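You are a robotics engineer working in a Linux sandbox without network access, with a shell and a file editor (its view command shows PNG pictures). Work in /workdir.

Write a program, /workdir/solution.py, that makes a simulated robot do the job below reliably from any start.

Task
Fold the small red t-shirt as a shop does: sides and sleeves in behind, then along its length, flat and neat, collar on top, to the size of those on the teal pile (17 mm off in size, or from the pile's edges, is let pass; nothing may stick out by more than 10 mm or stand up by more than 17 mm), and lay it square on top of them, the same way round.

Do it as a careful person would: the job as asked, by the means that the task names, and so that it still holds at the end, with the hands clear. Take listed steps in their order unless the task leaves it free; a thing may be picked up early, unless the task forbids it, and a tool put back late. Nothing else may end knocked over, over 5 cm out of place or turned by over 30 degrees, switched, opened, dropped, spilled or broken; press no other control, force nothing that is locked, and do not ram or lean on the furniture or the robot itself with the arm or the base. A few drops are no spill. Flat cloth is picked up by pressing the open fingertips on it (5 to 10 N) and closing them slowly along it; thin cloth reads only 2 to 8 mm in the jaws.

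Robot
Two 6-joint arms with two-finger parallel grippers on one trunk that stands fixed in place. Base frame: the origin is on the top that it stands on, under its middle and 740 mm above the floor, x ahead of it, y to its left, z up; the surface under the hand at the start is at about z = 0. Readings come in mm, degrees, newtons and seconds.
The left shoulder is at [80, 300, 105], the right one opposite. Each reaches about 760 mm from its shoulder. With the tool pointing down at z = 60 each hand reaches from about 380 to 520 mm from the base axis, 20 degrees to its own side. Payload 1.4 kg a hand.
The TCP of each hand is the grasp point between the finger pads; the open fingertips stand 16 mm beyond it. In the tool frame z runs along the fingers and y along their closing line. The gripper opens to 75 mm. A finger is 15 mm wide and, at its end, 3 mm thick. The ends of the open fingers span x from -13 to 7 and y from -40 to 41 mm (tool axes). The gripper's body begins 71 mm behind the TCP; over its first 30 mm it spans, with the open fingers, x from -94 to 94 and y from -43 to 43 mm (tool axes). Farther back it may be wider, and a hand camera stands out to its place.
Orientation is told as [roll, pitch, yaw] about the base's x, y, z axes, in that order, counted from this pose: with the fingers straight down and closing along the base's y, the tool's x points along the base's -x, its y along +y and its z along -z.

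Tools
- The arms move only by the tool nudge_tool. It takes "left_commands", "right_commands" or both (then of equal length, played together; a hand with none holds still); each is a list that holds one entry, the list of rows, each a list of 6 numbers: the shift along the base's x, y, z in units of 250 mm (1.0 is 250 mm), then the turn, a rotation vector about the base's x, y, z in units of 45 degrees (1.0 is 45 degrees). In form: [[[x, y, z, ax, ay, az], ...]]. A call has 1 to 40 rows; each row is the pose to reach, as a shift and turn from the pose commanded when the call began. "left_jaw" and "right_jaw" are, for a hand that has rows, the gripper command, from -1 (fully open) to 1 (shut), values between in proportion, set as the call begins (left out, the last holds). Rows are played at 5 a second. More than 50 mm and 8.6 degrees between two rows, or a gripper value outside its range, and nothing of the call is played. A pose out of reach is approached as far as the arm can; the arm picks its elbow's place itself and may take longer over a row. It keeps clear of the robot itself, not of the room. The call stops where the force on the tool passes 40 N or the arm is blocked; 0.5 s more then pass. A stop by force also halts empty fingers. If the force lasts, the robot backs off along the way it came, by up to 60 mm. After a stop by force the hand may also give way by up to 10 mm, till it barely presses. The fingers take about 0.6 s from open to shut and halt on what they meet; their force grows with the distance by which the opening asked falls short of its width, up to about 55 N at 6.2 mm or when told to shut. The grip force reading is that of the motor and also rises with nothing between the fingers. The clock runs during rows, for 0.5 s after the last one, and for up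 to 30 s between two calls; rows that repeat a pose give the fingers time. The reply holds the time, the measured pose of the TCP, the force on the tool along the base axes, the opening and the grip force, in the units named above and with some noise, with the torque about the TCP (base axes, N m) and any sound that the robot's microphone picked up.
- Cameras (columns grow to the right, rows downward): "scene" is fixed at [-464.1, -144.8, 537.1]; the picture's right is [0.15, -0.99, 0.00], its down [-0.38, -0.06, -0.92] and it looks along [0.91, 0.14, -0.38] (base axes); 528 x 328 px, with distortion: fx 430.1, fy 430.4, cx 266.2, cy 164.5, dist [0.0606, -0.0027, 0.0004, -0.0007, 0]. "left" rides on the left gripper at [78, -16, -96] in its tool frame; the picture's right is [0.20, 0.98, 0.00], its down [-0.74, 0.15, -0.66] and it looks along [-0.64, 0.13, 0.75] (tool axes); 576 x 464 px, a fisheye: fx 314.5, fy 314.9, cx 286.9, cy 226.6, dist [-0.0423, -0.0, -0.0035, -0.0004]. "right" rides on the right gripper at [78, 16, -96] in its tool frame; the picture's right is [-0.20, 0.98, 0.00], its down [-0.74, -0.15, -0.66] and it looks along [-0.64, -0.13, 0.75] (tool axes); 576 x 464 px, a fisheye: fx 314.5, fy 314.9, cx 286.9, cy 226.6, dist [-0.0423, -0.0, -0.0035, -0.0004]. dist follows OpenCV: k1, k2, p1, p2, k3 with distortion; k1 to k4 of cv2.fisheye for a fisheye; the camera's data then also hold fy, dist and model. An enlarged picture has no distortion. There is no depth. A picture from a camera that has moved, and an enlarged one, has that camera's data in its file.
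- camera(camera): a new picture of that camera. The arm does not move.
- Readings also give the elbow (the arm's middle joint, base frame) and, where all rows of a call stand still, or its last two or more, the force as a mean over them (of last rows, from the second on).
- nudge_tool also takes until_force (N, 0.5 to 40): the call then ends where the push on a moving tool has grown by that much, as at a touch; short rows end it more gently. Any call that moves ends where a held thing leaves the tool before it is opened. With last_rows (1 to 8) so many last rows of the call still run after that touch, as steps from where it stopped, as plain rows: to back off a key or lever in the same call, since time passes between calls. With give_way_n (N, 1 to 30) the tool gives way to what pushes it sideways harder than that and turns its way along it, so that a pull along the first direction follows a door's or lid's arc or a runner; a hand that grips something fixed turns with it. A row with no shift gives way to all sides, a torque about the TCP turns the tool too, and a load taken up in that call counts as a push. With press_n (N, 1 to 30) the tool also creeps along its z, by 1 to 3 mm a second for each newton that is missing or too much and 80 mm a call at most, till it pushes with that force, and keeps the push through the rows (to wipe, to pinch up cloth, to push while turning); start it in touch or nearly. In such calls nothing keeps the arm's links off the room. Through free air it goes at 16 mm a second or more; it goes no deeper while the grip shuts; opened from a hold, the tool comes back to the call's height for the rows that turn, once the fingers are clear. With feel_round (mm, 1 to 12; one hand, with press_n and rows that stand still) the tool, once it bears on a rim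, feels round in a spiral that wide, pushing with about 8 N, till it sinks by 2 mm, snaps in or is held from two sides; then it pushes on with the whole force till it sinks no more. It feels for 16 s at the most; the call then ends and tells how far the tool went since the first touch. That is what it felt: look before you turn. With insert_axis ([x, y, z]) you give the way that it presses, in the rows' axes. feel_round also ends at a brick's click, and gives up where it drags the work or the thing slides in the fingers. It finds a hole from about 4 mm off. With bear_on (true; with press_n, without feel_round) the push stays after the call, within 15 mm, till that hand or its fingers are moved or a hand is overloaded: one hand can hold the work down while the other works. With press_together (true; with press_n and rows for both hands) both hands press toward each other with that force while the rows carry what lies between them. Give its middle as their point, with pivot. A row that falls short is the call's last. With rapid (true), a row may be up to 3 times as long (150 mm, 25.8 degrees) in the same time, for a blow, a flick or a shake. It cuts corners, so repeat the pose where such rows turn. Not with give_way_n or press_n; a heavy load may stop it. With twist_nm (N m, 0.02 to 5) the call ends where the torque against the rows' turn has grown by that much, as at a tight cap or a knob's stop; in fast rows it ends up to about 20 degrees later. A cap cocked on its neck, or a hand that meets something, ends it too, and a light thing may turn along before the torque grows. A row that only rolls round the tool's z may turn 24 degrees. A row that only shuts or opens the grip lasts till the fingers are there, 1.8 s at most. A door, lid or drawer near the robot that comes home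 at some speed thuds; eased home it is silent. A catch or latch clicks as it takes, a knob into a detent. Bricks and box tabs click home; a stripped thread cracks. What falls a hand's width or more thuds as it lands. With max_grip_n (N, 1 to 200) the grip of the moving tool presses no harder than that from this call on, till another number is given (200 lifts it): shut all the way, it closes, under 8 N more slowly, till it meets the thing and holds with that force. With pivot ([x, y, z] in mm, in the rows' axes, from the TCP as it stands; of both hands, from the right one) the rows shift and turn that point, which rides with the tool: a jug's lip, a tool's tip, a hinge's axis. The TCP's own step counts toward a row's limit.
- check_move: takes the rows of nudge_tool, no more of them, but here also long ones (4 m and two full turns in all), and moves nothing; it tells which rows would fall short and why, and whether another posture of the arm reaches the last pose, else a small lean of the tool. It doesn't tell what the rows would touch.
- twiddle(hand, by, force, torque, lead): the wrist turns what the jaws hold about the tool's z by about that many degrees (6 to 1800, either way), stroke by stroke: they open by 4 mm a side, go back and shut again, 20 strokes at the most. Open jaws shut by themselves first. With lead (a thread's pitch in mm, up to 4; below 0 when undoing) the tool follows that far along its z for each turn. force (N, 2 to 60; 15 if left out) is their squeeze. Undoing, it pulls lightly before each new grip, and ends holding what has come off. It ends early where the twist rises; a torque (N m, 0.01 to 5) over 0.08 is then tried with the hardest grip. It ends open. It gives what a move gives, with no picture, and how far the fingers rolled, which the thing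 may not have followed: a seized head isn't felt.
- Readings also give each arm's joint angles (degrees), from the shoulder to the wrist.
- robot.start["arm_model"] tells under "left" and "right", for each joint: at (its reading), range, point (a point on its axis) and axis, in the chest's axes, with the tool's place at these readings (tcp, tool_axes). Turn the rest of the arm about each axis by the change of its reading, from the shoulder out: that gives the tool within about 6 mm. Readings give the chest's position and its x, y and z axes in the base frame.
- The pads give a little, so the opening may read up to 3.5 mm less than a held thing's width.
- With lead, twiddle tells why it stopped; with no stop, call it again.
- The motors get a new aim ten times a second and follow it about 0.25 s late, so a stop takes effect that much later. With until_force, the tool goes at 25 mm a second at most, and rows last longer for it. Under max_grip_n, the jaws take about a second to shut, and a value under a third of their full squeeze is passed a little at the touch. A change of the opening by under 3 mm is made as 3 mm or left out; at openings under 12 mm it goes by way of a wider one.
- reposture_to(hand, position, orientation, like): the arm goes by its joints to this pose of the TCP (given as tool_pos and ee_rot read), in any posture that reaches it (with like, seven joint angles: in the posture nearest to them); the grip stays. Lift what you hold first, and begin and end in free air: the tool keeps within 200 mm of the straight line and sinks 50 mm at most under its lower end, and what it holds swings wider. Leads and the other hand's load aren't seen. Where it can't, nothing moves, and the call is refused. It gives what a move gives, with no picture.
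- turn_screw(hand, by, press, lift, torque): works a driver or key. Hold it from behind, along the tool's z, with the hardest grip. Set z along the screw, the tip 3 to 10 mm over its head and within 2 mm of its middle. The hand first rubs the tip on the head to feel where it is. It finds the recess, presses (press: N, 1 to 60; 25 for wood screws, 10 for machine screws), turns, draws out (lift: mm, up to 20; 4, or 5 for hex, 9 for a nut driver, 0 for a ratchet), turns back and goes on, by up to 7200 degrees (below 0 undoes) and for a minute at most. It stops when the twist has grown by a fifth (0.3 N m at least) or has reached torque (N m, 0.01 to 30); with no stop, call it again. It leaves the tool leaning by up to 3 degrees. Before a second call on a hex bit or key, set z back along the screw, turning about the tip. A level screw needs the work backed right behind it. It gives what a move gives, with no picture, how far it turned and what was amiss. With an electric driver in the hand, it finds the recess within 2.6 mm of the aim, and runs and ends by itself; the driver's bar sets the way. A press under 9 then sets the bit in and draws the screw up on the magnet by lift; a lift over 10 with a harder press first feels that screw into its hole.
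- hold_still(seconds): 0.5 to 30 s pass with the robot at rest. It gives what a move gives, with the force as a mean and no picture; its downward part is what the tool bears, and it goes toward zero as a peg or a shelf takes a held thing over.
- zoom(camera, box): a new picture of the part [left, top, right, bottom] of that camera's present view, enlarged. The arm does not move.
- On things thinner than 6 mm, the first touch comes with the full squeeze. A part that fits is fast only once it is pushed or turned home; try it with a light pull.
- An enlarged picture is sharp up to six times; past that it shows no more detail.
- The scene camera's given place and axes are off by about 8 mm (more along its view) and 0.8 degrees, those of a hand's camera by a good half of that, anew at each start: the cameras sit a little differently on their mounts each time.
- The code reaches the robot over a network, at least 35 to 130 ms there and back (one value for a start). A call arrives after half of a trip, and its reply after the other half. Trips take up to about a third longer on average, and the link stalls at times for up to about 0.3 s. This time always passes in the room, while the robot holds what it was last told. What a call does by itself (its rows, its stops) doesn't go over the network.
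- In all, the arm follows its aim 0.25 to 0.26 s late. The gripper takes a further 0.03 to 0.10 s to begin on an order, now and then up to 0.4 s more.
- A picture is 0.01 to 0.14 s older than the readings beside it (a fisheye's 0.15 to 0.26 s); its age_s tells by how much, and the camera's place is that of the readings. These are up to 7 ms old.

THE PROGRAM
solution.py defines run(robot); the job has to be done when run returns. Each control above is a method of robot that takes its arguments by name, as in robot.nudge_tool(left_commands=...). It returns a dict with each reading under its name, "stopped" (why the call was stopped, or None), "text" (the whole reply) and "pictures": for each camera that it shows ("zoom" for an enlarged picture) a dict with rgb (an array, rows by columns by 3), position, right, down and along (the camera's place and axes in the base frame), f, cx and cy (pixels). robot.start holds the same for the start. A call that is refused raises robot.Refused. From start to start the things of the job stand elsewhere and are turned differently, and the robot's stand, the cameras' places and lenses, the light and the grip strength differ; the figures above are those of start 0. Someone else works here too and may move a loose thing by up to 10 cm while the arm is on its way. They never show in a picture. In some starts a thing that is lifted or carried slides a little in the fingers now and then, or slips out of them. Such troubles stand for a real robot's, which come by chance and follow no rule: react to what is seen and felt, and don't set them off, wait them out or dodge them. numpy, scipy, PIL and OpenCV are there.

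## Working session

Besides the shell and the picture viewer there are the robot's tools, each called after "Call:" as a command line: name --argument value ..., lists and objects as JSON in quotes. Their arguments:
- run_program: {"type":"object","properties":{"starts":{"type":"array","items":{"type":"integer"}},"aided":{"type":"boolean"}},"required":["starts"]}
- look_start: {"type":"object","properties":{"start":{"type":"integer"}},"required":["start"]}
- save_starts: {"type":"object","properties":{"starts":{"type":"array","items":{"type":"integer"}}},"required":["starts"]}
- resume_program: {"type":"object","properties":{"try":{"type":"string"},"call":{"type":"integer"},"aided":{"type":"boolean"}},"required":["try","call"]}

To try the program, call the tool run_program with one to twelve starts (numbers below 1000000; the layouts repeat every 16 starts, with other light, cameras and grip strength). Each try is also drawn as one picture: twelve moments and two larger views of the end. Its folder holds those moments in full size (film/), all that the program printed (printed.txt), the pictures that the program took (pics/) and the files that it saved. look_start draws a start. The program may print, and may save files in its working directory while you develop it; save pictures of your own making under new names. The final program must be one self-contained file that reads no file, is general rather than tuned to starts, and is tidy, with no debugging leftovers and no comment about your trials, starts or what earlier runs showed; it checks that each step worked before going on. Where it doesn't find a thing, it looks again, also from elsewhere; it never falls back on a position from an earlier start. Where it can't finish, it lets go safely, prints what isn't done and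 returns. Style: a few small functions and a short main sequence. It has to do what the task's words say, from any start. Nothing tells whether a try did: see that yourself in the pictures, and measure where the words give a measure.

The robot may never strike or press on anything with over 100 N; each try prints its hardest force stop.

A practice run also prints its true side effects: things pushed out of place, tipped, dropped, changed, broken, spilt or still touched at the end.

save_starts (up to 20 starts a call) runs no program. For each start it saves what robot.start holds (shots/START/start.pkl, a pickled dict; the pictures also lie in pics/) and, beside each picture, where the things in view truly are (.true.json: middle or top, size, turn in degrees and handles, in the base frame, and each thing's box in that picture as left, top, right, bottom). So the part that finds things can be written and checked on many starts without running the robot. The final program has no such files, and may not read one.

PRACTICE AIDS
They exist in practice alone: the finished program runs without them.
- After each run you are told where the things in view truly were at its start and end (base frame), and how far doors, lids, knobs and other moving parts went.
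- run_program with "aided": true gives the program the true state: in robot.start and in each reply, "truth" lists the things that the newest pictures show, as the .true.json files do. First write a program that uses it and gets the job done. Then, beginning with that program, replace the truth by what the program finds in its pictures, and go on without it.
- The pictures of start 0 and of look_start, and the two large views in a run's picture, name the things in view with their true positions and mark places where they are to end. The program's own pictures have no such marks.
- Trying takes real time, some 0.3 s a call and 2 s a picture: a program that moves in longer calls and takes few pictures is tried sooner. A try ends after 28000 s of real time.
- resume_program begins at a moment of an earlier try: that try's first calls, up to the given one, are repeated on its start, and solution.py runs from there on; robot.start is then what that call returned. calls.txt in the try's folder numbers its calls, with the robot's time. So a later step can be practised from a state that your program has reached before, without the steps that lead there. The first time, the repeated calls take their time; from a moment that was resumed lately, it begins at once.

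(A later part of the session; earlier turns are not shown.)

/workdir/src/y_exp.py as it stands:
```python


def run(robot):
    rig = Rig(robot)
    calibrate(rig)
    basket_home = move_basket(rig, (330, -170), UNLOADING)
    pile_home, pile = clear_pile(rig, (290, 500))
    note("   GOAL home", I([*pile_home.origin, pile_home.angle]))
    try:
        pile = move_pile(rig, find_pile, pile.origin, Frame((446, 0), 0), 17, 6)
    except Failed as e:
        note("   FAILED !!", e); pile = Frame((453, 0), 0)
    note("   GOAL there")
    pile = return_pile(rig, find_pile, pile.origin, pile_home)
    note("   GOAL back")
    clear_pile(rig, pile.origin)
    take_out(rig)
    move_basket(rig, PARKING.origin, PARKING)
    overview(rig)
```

```bash
cd /workdir && cat src/d_rig.py src/z_dev.py
```

```text
# ---------------------------------------------------------------- moving and looking

CAMERA = np.array([78, 0, -96])
ABOVE, FARTHER = [-10, 68, 82, 51, 89], [30, 45, 85, 51, 89]
SURVEY = [[5, 0, 80, 70, 80, 30], [6, 2, 73, 81, 54, 91], [-20, -12, 75, 81, 60, 90], [0, 20, 70, 75, 60, 100],
          [10, 28, 65, 40, 75, 0], [15, -25, 90, 70, 95, 0], [-15, -20, 110, 35, 55, 60],
          [-10, 20, 65, 60, 115, -90], [-35, 10, 80, 55, 125, -60], [-65, -15, 79, 81, 75, 99]]
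OPEN = 75


class Rig:
    """The robot, with its readings corrected by the calibration."""

    def __init__(self, robot):
        self.robot, self.state = robot, dict(robot.start)
        self.errors = {hand: np.zeros(12) for hand in HANDS}
        self.aim = {hand: np.zeros(3) for hand in HANDS}

    def reading(self, hand):
        return np.delete(self.state[hand + "_joint angles"], 2)

    def place(self, hand):
        q = self.reading(hand)
        return chain(hand, q + sag(hand, q) + self.errors[hand][:6])[2]

    def holds(self, hand):
        return 0.8 < self.state[hand + "_width"] < 25

    def joints(self, hand, p, R):
        """The readings at which the tool has this pose; None where it can't take it."""
        q = inverse(hand, p, R)
        camera = p + R @ CAMERA
        if q is None or (camera[2] < 260 and np.hypot(*(camera - base(hand))[:2]) < 108):
            return None
        q = q - self.errors[hand][:6]
        return q - sag(hand, q) if np.all((q > LIMITS[:, 0] + 3) & (q < LIMITS[:, 1] - 3)) else None

    def upright(self, hand, stop):
        """The joints for a stop: x, y, z, yaw, and the degrees by which the tool's top tilts toward x and y.

        The tool leans in or out beyond that as little as the reach needs.
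        """
        p, yaw, tilt = np.array(stop[:3], float), stop[3], np.r_[stop[4:], 0, 0]
        out = heading(p - base(hand))
        roll = 110 + np.degrees(TOOL[0] / np.hypot(*(p - base(hand))[:2])) / 2
        tilted = Rotation.from_rotvec([-tilt[1], tilt[0], 0], degrees=True).as_matrix()
        for lean in sorted(range(-39, 112, 3), key=abs):
            for most in roll, roll - 8:
                R = turn(at(along(out - 90), 0), lean) @ tilted @ turn(Z, out + np.clip(yaw - out, -most, most)) @ DOWN
                q = self.joints(hand, p, R)
                if q is not None:
                    return q
        raise Failed(f"the {hand} hand does not reach {p.round()}")

    def best(self, hand, stops, cost):
        """Of these stops, the one in reach with the least cost(stop, the tool's axes there)."""
        options = []
        for stop in stops:
            with suppress(Failed):
                options.append((cost(stop, chain(hand, self.upright(hand, stop) + self.errors[hand][:6])[3]), stop))
        if not options:
            raise Failed(f"the {hand} hand does not reach {stops[0][:2].round()}")
        return min(options, key=lambda option: option[0])[1]

    def nudge(self, rows, jaws=None, **options):
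        for hand in rows:
            options[hand + "_commands"] = [np.array(rows[hand], float).tolist()]
            if jaws is not None:
                options[hand + "_jaw"] = 1 - 2 * jaws / OPEN
        try:
            self.state.update(self.robot.nudge_tool(**options))
        except self.robot.Refused as refusal:
            raise Failed(refusal) from None

    def stay(self, hands, rows=1, **options):
        self.nudge({hand: np.zeros((rows, 6)) for hand in hands}, **options)

    def follow(self, routes, step=45, **options):
        """Play equally long lists of joint angles, in rows no longer than step."""
        hands = list(routes)
        stops = np.array([[self.reading(hand), *routes[hand]] for hand in hands]).swapaxes(0, 1)
        poses = [[chain(hand, q)[2:] for hand, q in zip(hands, stops[0])]]
        for a, b in zip(stops, stops[1:]):
            for count in range(1, 200):
                part = [[chain(hand, q)[2:] for hand, q in zip(hands, a + (b - a) * (k + 1) / count)] for k in range(count)]
                if all(np.linalg.norm(p - p0) < step and np.trace(R @ R0.T) > 1 + 2 * np.cos(np.radians(8.3))
                       for before, after in zip(poses[-1:] + part, part) for (p0, R0), (p, R) in zip(before, after)):
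                    break
            poses += part
        for first in range(0, len(poses) - 1, 40):
            self.nudge({hand: [np.r_[(row[n][0] - poses[first][n][0]) / 250,
                                     Rotation.from_matrix(row[n][1] @ poses[first][n][1].T).as_rotvec(degrees=True) / 45]
                               for row in poses[first + 1:first + 41]] for n, hand in enumerate(hands)}, **options)
            if self.state["stopped"]:
                raise Failed(self.state["stopped"])
        for hand, (p, _) in zip(hands, poses[-1]):
            if np.linalg.norm(self.state[hand + "_tool_pos"] - p) > 60:
                raise Failed(f"the {hand} arm stopped short of {p.round()}")

    def go(self, paths, **options):
        """Move the hands together from stop to stop, by their joints."""
        self.follow({hand: [self.upright(hand, stop) for stop in path] for hand, path in paths.items()}, **options)
        self.aim.update({hand: np.r_[path[-1], 0, 0][3:6] for hand, path in paths.items()})

    def carry(self, paths, step=45, **options):
        """The same along straight legs."""
        stops = np.array([[np.r_[self.place(hand), self.aim[hand]], *(np.r_[stop, 0, 0][:6] for stop in path)]
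                          for hand, path in paths.items()]).swapaxes(0, 1)
        counts = np.linalg.norm(np.diff(stops, axis=0)[..., :3], axis=2).max(1) // (step - 5) + 1
        fine = np.vstack([np.linspace(a, b, int(count) + 1)[1:] for a, b, count in zip(stops, stops[1:], counts)])
        self.go(dict(zip(paths, fine.swapaxes(0, 1))), step=step, **options)

    def photo(self, hand):
        picture = self.robot.camera(camera=hand)["pictures"][hand]
        return Photo(hand, self.reading(hand), picture).place(self.errors[hand])

    def look(self, postures):
        """Pictures from these joint angles, with the hands open."""
        self.follow({hand: [q, q, q] for hand, q in postures.items()}, jaws=OPEN)
        return [self.photo(hand) for hand in postures]

    def look_at(self, hand, target, swings=(-50, -25, 0)):
        """Pictures from high above this point, which lies in the part of the view that the fingers leave clear."""
        self.withdraw([other(hand)])
        swing = -45 - SIDE[hand] * heading(at(target, 0) - base(hand))
        return [photo for more in swings for photo in self.look({hand: [np.clip(swing + more, -135, 10), *ABOVE]})]

    def withdraw(self, hands):
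        """Take these hands up and out of the way."""
        for hand in hands:
            if np.abs(self.reading(hand)[1:] - ABOVE).max() > 6 or self.reading(hand)[0] > -30:
                self.follow({hand: [[-35, *ABOVE]]})

    def search(self, hand, near, find):
        """The frame of a thing that is expected near this point; if it is not seen there, the hand looks all round."""
        for swings in (-50, -25, 0), range(-85, 36, 24):
            found = find(self.look_at(hand, near, swings))
            if found:
                return found
        raise Failed(f"{find.__name__} sees nothing")


def calibrate(rig):
    """Look round with both hands and work out from the pictures how far the readings are off."""
    photos = [photo for q in SURVEY for photo in rig.look({hand: q for hand in HANDS})]
    rows = match_features(photos)
    if len(rows) < 300:
        raise Failed("the pictures show too little to calibrate the arms")
    fit_errors(photos, rows)
    rig.errors = fit_errors(photos, rows + 3 * match_grain(photos))[0]


# ================= development harness
import os, pickle, time, traceback, inspect
START = int(os.getcwd().split("start")[-1])
_log = open("log.txt", "w"); _recs = []; _t0 = time.time(); _n = [0]
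def I(v): return ",".join(str(int(round(x))) for x in v)
def note(*a): print(*a, file=_log, flush=True)
def _where(): return "/".join(f.function for f in inspect.stack(0)[::-1] if f.filename.endswith("solution.py") and f.function[0] not in "_<" and f.function not in ("run", "follow", "look", "go", "carry", "stay", "photo", "nudge"))
def _truth(r):
    for t in r.get("truth") or []:
        if "red" in t["name"]: return t
_nudge, _photo, _run = Rig.nudge, Rig.photo, run
SCENE = True
def _nt(t):
    if t: note("   truth", *[I(c) for c in t["own_corners"]], "neck", I(t["neck"]), "open", t["lies_open"], "top", t["top_z"])
def _save(rec):
    with open("recs.pkl", "ab") as f: pickle.dump(rec, f)
def _nudge2(self, rows, jaws=None, **o):
    t = time.time(); _n[0] += 1; _nudge(self, rows, jaws, **o); r = self.state
    note(f"#{_n[0]} t={r['time']:.0f} real {time.time()-t:.0f}/{time.time()-_t0:.0f} {_where()} n={len(list(rows.values())[0])}",
         *[f"| {h[0]} {I(self.place(h))} {I(r[h+'_ee_rot'])} F{I(r[h+'_force'])} w{r[h+'_width']:.1f} g{r[h+'_grip_force']:.0f}" for h in rows], r["stopped"] or "")
    ex = [l for l in r["text"].split("\n") if not l.startswith(("time", "left_", "right_", "chest", "left joints", "right joints", "stops so"))]
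    if ex: note("   TEXT", str(ex)[:300])
    if SCENE and any(self.holds(h) for h in HANDS) and max(self.place(h)[2] for h in HANDS if self.holds(h)) > 60 and "pinch" not in _where() and len(list(rows.values())[0]) > 1:
        _n[0] += 1; p = self.robot.camera(camera="scene"); _save(dict(n=_n[0], scene=cv2.imencode(".jpg", p["pictures"]["scene"]["rgb"])[1], where=_where(), truth=_truth(p))); _nt(_truth(p))
def _photo2(self, hand):
    _n[0] += 1; r = self.robot.camera(camera=hand); pic = dict(r["pictures"][hand])
    photo = Photo(hand, self.reading(hand), pic).place(self.errors[hand])
    pic["rgb"] = cv2.imencode(".png", pic["rgb"])[1]
    _save(dict(n=_n[0], hand=hand, q=photo.q, pic=pic, errors=self.errors, where=_where(), truth=r.get("truth"), places={h: self.place(h) for h in HANDS}))
    t = _truth(r)
    if "calibrate" not in _where(): _nt(t)
    return photo
_pinch, _let_go = pinch, let_go
def _close(rig, hands, tag):
    for h in hands:
        _n[0] += 1; p = rig.robot.camera(camera=h); _save(dict(n=_n[0], close=cv2.imencode(".jpg", p["pictures"][h]["rgb"])[1], hand=h, tag=tag, where=_where(), truth=_truth(p)))
    _nt(_truth(p))
def pinch(rig, grips, *a, **k):
    _save(dict(n=_n[0], grips={h: (g[:2], g[3]) for h, g in grips.items()})); _pinch(rig, grips, *a, **k)
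    if SCENE and any(w in _where() for w in ("fold", "stack", "hem", "flip")): _close(rig, grips, "pinched")
def let_go(rig, hands, *a, **k):
    if SCENE and any(w in _where() for w in ("fold", "stack", "hem", "flip")): _close(rig, hands, "placed")
    _let_go(rig, hands, *a, **k)
Rig.nudge, Rig.photo = _nudge2, _photo2
def run(robot):
    try: _run(robot)
    except Exception as e: note('EXC', repr(e), [f'{f.name}:{f.lineno}' for f in traceback.extract_tb(e.__traceback__)]); print("EXC", repr(e)[:100])
```

```bash
cd /workdir && tail -8 runs/035_start108/log.txt | cut -c1-260; grep -n -A12 'PUSH 90 412,143' runs/035_start110/log.txt | cut -c1-200;  grep -n -A6 'PUSH 0 289,468' runs/035_start103/log.txt | cut -c1-220; cat src/a_arm.py | sed -n 1,116p
```

```text
#213 t=319 real 2/661 return_pile/move_pile/push_pile n=3 | l 456,451,24 2,-6,-12 F9,2,2 w74.9 g0 
#214 t=320 real 3/664 return_pile/move_pile/push_pile n=3 | l 434,455,36 5,-12,-15 F8,-1,8 w74.9 g0 
#215 t=322 real 3/668 return_pile/move_pile/push_pile n=4 | l 396,464,35 7,-14,-17 F10,-2,16 w74.9 g0 
#216 t=323 real 2/670 return_pile/move_pile/push_pile n=2 | l 384,468,30 8,-14,-17 F16,-4,29 w74.9 g0 
#217 t=324 real 3/673 return_pile/move_pile/push_pile n=4 | l 393,463,24 2,0,-17 F9,0,30 w74.6 g0 
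#218 t=325 real 2/676 return_pile/move_pile/push_pile n=6 | l 383,459,36 2,4,-21 F5,0,4 w74.9 g0 stopped in row 3 (left hand): the force on the tool passed its limit at 40 N (the readings are from after the stop); the commanded pose is now the measured one
   TEXT ['left hand out of reach, approached as far as the arm can: row 3 (row 3: joint 4 at its end (1 is at the shoulder); short by 8.0 mm and 0.0 degrees)', 'stopped in row 3 (left hand): the force on the tool passed its limit at 40 N (the readings are from
EXC Failed('stopped in row 3 (left hand): the force on the tool passed its limit at 40 N (the readings are from after the stop); the commanded pose is now the measured one') ['run:1239', 'run:1186', 'return_pile:828', 'move_pile:820', 'push_pile:786', 'carry:5
154:   PUSH 90 412,143,16 to 364,316,15 roll -40,-61 tilts 0,0,0
155-#155 t=218 real 7/480 return_pile/move_pile/push_pile n=25 | l 449,8,105 12,-19,-81 F5,-4,2 w75.0 g0 
156-#156 t=219 real 2/482 return_pile/move_pile/push_pile n=4 | l 449,9,25 6,-12,-79 F-6,6,-2 w75.0 g0 
157-#157 t=220 real 1/483 return_pile/move_pile/push_pile n=2 | l 451,21,17 7,-8,-78 F5,-3,1 w75.0 g0 
158-#158 t=221 real 2/485 return_pile/move_pile/push_pile n=3 | l 417,82,18 2,-2,-78 F6,-6,0 w75.0 g0 
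159-#159 t=223 real 3/488 return_pile/move_pile/push_pile n=3 | l 427,109,30 8,-8,-79 F5,-5,5 w75.0 g0 
160-#160 t=224 real 4/492 return_pile/move_pile/push_pile n=3 | l 420,143,35 10,-11,-80 F3,-6,10 w74.9 g0 
161-#161 t=225 real 4/495 return_pile/move_pile/push_pile n=4 | l 407,198,32 10,-9,-79 F2,-12,19 w74.9 g0 
162-#162 t=226 real 2/498 return_pile/move_pile/push_pile n=3 | l 412,189,31 6,3,-78 F3,-2,18 w74.6 g0 
163-#163 t=228 real 3/500 return_pile/move_pile/push_pile n=5 | l 395,170,147 6,-3,-80 F0,1,-1 w75.0 g0 
164-#164 t=236 real 8/508 return_pile/move_pile/search/look_at n=35 | l 143,578,399 -50,29,158 F1,1,1 w75.0 g0 
165-   truth 269,-230,8 258,-289,7 272,-352,7 209,-208,7 neck 237,-300,48 open 0.18 top 124.0
166-#166 t=238 real 2/513 return_pile/move_pile/search/look_at n=6 | l 261,506,399 -48,28,135 F0,-1,-2 w75.0 g0 
64:   PUSH 0 289,468,-7 to 384,471,10 roll -61,-17 tilts 22,22
65-#76 t=110 real 4/298 move_pile/push_pile n=24 | l 160,445,99 2,-26,-10 F1,2,2 w74.9 g0 
66-#77 t=112 real 2/301 move_pile/push_pile n=4 | l 159,445,48 3,-27,-9 F-2,-3,16 w74.6 g0 
67-#78 t=113 real 2/303 move_pile/push_pile n=2 | l 159,444,40 4,-29,-10 F-8,-8,28 w74.4 g0 
68-#79 t=114 real 2/305 move_pile/push_pile n=3 | l 163,446,43 4,-29,-10 F-2,-2,7 w74.9 g0 stopped in row 2 (left hand): the force on the tool passed its limit at 48 N (the readings are from after the stop); the commande
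69-   TEXT ['stopped in row 2 (left hand): the force on the tool passed its limit at 48 N (the readings are from after the stop); the commanded pose is now the measured one']
70-#80 t=115 real 2/307 move_pile/push_pile n=3 | l 120,438,26 2,-26,-9 F1,0,1 w74.9 g0 
"""Take the red t-shirt from the basket, spread it, fold it and lay it on the teal pile.

Lengths are in mm and angles in degrees. A pose is a (point, axes) pair in the base frame.
"""
from contextlib import suppress

import cv2
import numpy as np
from scipy.spatial.transform import Rotation

HANDS = ("left", "right")
SIDE = {"left": 1.0, "right": -1.0}
X, Y, Z = np.eye(3)


class Failed(Exception):
    """A step did not work out."""


class Missed(Failed):
    """The fingers closed on nothing."""


def wrap(angle):
    return (angle + 180) % 360 - 180


def turn(axis, angle):
    x, y, z = axis
    cross = np.array([[0, -z, y], [z, 0, -x], [-y, x, 0]])
    a = np.radians(angle)
    return np.eye(3) + np.sin(a) * cross + (1 - np.cos(a)) * cross @ cross


def unit(v):
    return v / np.linalg.norm(v, axis=-1, keepdims=True)


def heading(v):
    return np.degrees(np.arctan2(v[1], v[0]))


def along(angle):
    return turn(Z, angle)[:2, 0]


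def at(xy, z):
    return np.array([xy[0], xy[1], z], float)


# ---------------------------------------------------------------- the arms

DOWN = np.diag([-1.0, 1.0, -1.0])
FLANGE = turn(Y, 90)
TOOL = np.array([44, 0, 166.3])
LIMITS = np.array([[-148, 173], [-88, 118], [2, 175], [-88, 88], [2, 178], [-118, 118]])
GIVE = np.array([0, 0.04, 0.02, 0.2, 0.5, 0])    # degrees per N m of gravity load
PLAY = np.array([0, 0.37, 0, 0.08, 0.05, 0])     # backlash that this load takes up
TOUCH = 16                                       # the TCP's height with the fingertips on the table


def other(hand):
    return HANDS[hand == "left"]


def base(hand):
    return np.array([60, 300 * SIDE[hand], 105])


def chain(hand, q):
    """The joints' axes, a point on each, and the tool's pose at these joint angles."""
    s = SIDE[hand]
    links = [(-s * Z, q[0], [20, 0, 0]), (Y, q[1], [0, 0, 264]), (Y, q[2] - 90, [245, 0, 60]),
             (Y, q[3], [74, 0, 0]), (s * Z, q[4] - 90, [0, 0, 0]), (-s * X, q[5], FLANGE @ TOOL)]
    p, R, axes, points = base(hand), np.eye(3), [], []
    for axis, angle, link in links:
        axes.append(R @ axis)
        points.append(p)
        R = R @ turn(axis, angle)
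        p = p + R @ link
    return np.array(axes), np.array(points), p, R @ FLANGE


def inverse(hand, p, R):
    """Joint angles of a pose, limits aside; None where the arm is too short."""
    wrist = p - R @ TOOL - base(hand)
    M = turn(Z, -heading(wrist)) @ R @ FLANGE.T
    pitch, yaw = np.arctan2(-M[2, 0], M[0, 0]), np.arcsin(np.clip(M[1, 0], -1, 1))
    roll = np.arctan2(-M[1, 2], M[1, 1])
    out, up = np.hypot(*wrist[:2]) - 20 - 74 * np.cos(pitch), wrist[2] + 74 * np.sin(pitch)
    span, fore = np.hypot(out, up), np.hypot(245, 60)
    if not 60 < span < 264 + fore - 8:
        return None
    shoulder = np.arctan2(out, up) - np.arccos((264 ** 2 + span ** 2 - fore ** 2) / (528 * span))
    elbow = np.pi - np.arccos((264 ** 2 + fore ** 2 - span ** 2) / (528 * fore)) + np.arctan2(60, 245)
    s = SIDE[hand]
    q = np.degrees([0, shoulder, elbow, pitch - shoulder - elbow, s * yaw, -s * roll])
    return q + [-s * heading(wrist), 0, 0, 90, 90, 0]


def clearance(joints):
    """The room between the two arms, each taken as a row of balls from elbow to wrist."""
    radii, balls = np.array([85, 64, 70, 70]), []
    for hand in HANDS:
        _, points, _, R = chain(hand, joints[hand])
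        balls.append(np.vstack([points[2:5], points[4] + R @ [0, 0, 36]]))
    return (np.linalg.norm(balls[0][:, None] - balls[1], axis=2) - radii - radii[:, None]).min()


def sag(hand, q):
    """How far gravity bends each joint beyond its reading."""
    axes, points, _, R = chain(hand, q)
    centres = np.vstack([(points[1:4] + points[2:5]) / 2, points[4] + R @ [0, 0, 20], points[4] + R @ [30, 0, 80]])
    weights = np.outer([11.8, 9.8, 4.4, 3.9, 6.9], -Z / 1000)
    load = np.array([0] + [np.cross(centres[j:] - points[j + 1], weights[j:]).sum(0) @ axes[j + 1] for j in range(5)])
    return GIVE * load + PLAY * np.tanh(load / 0.05)
```

```bash
cd /workdir && cat src/c_find.py; cat old/y_exp.py; cat ed.py
```

```text
# ---------------------------------------------------------------- basket and pile

BASKET, RIM, RIM_CONTRAST = np.array([215.0, 233.0]), 55, 0.025
PILE, PILE_TOP = np.array([229.0, 189.0]), 42


class Frame:
    """Level axes: u along a heading from an origin, v to its left."""

    def __init__(self, origin, angle):
        self.origin, self.angle, self.axes = np.array(origin, float), wrap(angle), turn(Z, angle)[:2, :2]

    def __call__(self, u, v):
        return self.origin + self.axes @ [u, v]

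    def local(self, points):
        return (points[..., :2] - self.origin) @ self.axes

    def near(self, other, distance, angle):
        return np.linalg.norm(self.origin - other.origin) < distance and abs(wrap(self.angle - other.angle)) < angle


def find_basket(photos):
    """The frame of the rim, a thin light ridge on all four sides; None if it is not in view."""
    points, total, count = grid((320, -200), (700, 820), RIM), 0, 1e-6
    for photo in photos:
        rgb, clear = photo.sample(points)
        clear &= ~is_red(rgb) & (unit(photo.eye - points)[..., 2] > 0.7)
        light = np.log(rgb.sum(-1) + 30) * clear
        total += clear * np.clip(light - cv2.GaussianBlur(light, (0, 0), 3) / (cv2.GaussianBlur(clear * 1.0, (0, 0), 3) + 1e-6), -0.1, 0.1)
        count += clear
    relief, local, best = (total / count).astype(np.float32), grid((0, 0), (322, 322), 0)[..., :2] + 1, (RIM_CONTRAST, None)
    for yaw in range(-44, 45, 2):
        u, v = np.moveaxis(Frame((0, 0), yaw).local(local), -1, 0)
        walls = []
        for out, aside, size in (u, v, BASKET[0]), (-u, v, BASKET[0]), (v, u, BASKET[1]), (-v, u, BASKET[1]):
            depth = np.where(np.abs(aside) < 88, size / 2 - out, -99)
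            band = np.exp(-(depth / 3.5) ** 2) - np.exp(-((np.abs(depth) - 10) / 7) ** 2) / 4
            walls.append(cv2.matchTemplate(relief, band.astype(np.float32), cv2.TM_CCORR) / band[band > 0].sum())
        fit = np.average(np.sort(walls, axis=0), axis=0, weights=(3, 3, 1, 1))
        r, c = np.unravel_index(fit.argmax(), fit.shape)
        if fit[r, c] > best[0]:
            best = fit[r, c], Frame(points[r + 80, c + 80, :2], yaw)
    note("   BASKET", round(float(best[0]), 3), best[1] and I([*best[1].origin, best[1].angle]))
    return best[1]


def find_pile(photos, test=is_teal, z=PILE_TOP - 10):
    """The frame of the pile, with u from its collar to its fold; None if it is not in full view."""
    points = grid((320, 320), (700, 1100), z)
    top = patch(vote(photos, points, test)[0])
    if not top.any():
        return None
    centre, size, yaw = cv2.minAreaRect(points[top][:, :2].astype(np.float32))
    note("   PILE", I(centre), round((yaw + 40) % 90 - 40), I(size))
    if np.abs(np.sort(size)[::-1] - PILE).max() > 35:
        return None
    return Frame(centre, (yaw + 40) % 90 - 40)


def find_stack(photos):
    """The same with the red shirt on top."""
    return find_pile(photos, lambda rgb: is_teal(rgb) | is_red(rgb), PILE_TOP + 10)


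# ---------------------------------------------------------------- the shirt's outline

VIEW = (350, 40), (640, 1080)
TABLE = grid(*VIEW, 0)
HALF = np.array([(0, 160), (266, 160), (255, 180), (362, 205), (405, 122), (430, 55), (418, 0)], float)
OUTLINE = np.vstack([HALF, HALF[-2::-1] * [1, -1]])    # u from the hem to the collar, v to the left of that


class Shirt:
    """The red cloth as these pictures show it at this height."""

    def __init__(self, photos, z=4):
        red = vote(photos, grid(*VIEW, z), is_red)[0]
        self.mask = patch(red)
        self.points = TABLE[self.mask][:, :2]
        self.shows_print = np.count_nonzero(cv2.erode(self.mask.astype(np.uint8), np.ones((7, 7))) & ~red) > 150

    def tip(self, far):
        """The spot at which to pinch the tip where far is greatest, and the heading in which that tip points."""
        tip = self.points[far.argmax()]
        away = np.linalg.norm(self.points - tip, axis=1)
        return self.points[away < 32].mean(0), heading(tip - self.points[away < 70].mean(0))

    def flap(self):
        """The tip that sticks out farthest from the bulk of the cloth."""
        depth = depth_in(self.mask)
        return self.tip(-depth_in(depth >= min(44, 0.7 * depth.max()))[self.mask])

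    def edge(self, start, angle):
        """The point where the cloth ends on the way from start along this heading."""
        u, v = Frame(start, angle).local(self.points).T
        return start + along(angle) * (u[np.abs(v) < 5].max(initial=0) + 1)

    def corner(self, hem, side):
        """The hem's corner on this side of its frame."""
        u, v = hem.local(self.points).T
        return self.points[(side * v - u - 99 * (u > 70)).argmax()]

    def axis(self):
        """The frame of the line that runs away from the robot along the middle of the folded cloth."""
        x = self.points[:, 0]
        slope = np.polyfit(*self.points[np.abs(x - x.mean()) < 0.35 * np.ptp(x)].T, 1)[0]
        return Frame(self.points.mean(0), heading([1, slope]))

    def hem(self):
        """The frame of a stretch of the outline that runs like the hem and the two sides; None if there is none."""
        outline = cv2.findContours(self.mask.astype(np.uint8), cv2.RETR_EXTERNAL, cv2.CHAIN_APPROX_NONE)[0][0]
        columns, rows = cv2.approxPolyDP(outline, 2, True)[:, 0].T
        outline = np.append(TABLE[rows, columns, :2] @ [1, 1j], TABLE[rows[0], columns[0], :2] @ [1, 1j])
        run, best = np.r_[0, np.cumsum(np.abs(np.diff(outline)))], (12.5, None)
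        for width in (290, 305, 320):
            way = np.linspace(0, 280 + width, 60)
            model = np.interp(way, [0, 140, 140 + width, 280 + width], np.array([140, 0, 0, 140]) + 0.5j * width * np.array([1, 1, -1, -1]))
            parts = np.interp(np.arange(0, run[-1], 4)[:, None] + way, run, outline, period=run[-1])
            turns = np.exp(1j * np.angle(parts @ (model - model.mean()).conj()))
            origins = parts - turns[:, None] * model
            k = origins.std(1).argmin()
            if origins[k].std() < best[0]:
                best = origins[k].std(), Frame((origins[k].mean().real, origins[k].mean().imag), np.angle(turns[k], deg=True))
        return best[1]


def depth_in(mask, step=2.0):
    """How far each cell lies inside the mask; below zero outside it."""
    inside, outside = (cv2.distanceTransform(m.astype(np.uint8), cv2.DIST_L2, 5) for m in (mask, ~mask))
    return step * np.where(mask, inside - 0.5, 0.5 - outside)


def shape_depth(points, frame):
    """How far each of a grid's points lies inside the flat shirt in this frame."""
    corners = (OUTLINE @ frame.axes.T + frame.origin - points[0, 0, :2]) / (points[1, 0, 0] - points[0, 0, 0])
    mask = cv2.fillPoly(np.zeros(points.shape[:2], np.uint8), [np.round(16 * corners[:, ::-1]).astype(np.int32)], 1, shift=4)
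    return depth_in(mask > 0, points[1, 0, 0] - points[0, 0, 0])


def fit_outline(mask, part=lambda u, v: True, about=0.0):
    """The frame in which this part of the flat shirt's outline best follows the mask's edge, and how well (up to 1)."""
    points, best = grid((2, 2), (964, 964), 0, 4.0), (-1, None)
    image = np.pad(cv2.resize(mask.astype(np.float32), None, fx=0.5, fy=0.5, interpolation=cv2.INTER_AREA), 120)

    def trial(angle):
        frame = Frame((0, 0), angle)
        depth = shape_depth(points, frame)
        edge = depth * np.exp(-(depth / 12) ** 2) * part(*np.moveaxis(frame.local(points), -1, 0))
        fit = cv2.matchTemplate(image, edge.astype(np.float32), cv2.TM_CCORR) / edge[edge > 0].sum()
        r, c = np.unravel_index(fit.argmax(), fit.shape)
        return fit[r, c], Frame(TABLE[0, 0, :2] + [4 * r + 1, 4 * c + 1], angle)

    best = max(map(trial, about + np.arange(-18, 19, 6)), key=lambda t: t[0])
    return max(map(trial, best[1].angle + np.arange(-4, 4.1, 0.5)), key=lambda t: t[0])


def heights(photos, centre, size, levels):
    """The height of the cloth over a grid: the level at which its weave looks alike in all pictures."""
    likeness = []
    for z in levels:
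        weaves = []
        for photo in photos:
            rgb, clear = photo.sample(grid(centre, size, z))
            light = np.log(rgb.sum(-1) + 20)
            weave = cv2.GaussianBlur(light, (0, 0), 0.5) - cv2.GaussianBlur(light, (0, 0), 2.5)
            weaves.append(clear * weave / np.sqrt(cv2.GaussianBlur(weave ** 2, (0, 0), 2) + 2e-5))
        likeness.append(cv2.GaussianBlur(sum(weaves) ** 2 - sum(weave ** 2 for weave in weaves), (0, 0), 4))
    return cv2.medianBlur(levels[np.argmax(likeness, 0)].astype(np.float32), 5)


def resumed(robot, folder):
    rig = Rig(robot)
    with open(f"/workdir/runs/{folder}/recs.pkl", "rb") as f:
        while True:
            r = pickle.load(f)
            if "errors" in r and "calib" not in r["where"]:
                rig.errors = r["errors"]
                return rig


def probe(rig):
    rig.go({h: [(230, 90 * SIDE[h], 150, -90 * SIDE[h], 0, 25 * SIDE[h])] for h in HANDS})
    p0 = {h: chain(h, rig.reading(h))[2:] for h in HANDS}
    for half, tilt, lean, z in (78, 25, 0, 30), (78, 20, 0, 30), (85, 15, 0, 30), (78, 25, -10, 50), (78, 25, -20, 50), (85, 20, -20, 50), (72, 30, 0, 30), (78, 25, 10, 30):
        rows = {}
        for h in HANDS:
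            rows[h + "_commands"] = [[]]
            for x in range(200, 50, -10):
                R = Rotation.from_rotvec([-tilt * SIDE[h], lean, 0], degrees=True).as_matrix() @ turn(Z, -90 * SIDE[h]) @ DOWN
                rows[h + "_commands"][0].append(np.r_[([x, half * SIDE[h], z] - p0[h][0]) / 250, Rotation.from_matrix(R @ p0[h][1].T).as_rotvec(degrees=True) / 45].tolist())
        note("   PROBE", half, tilt, lean, z, rig.robot.check_move(**rows)["text"][:900].replace("\n", " "))


def run(robot):
    rig = resumed(robot, "027_start35")
    fold_sides(rig)
    home = rig.search("left", (290, 500), find_pile)
    pile = stack(rig, home)
def sub(f,a,b,n=1):
    s=open('/workdir/src/'+f).read(); assert a in s,(f,a); open('/workdir/src/'+f,'w').write(s.replace(a,b,n))
def cut(f,a,b,new):
    s=open('/workdir/src/'+f).read(); i=s.index(a); j=s.index(b,i) if b else len(s); open('/workdir/src/'+f,'w').write(s[:i]+new+s[j:])
```

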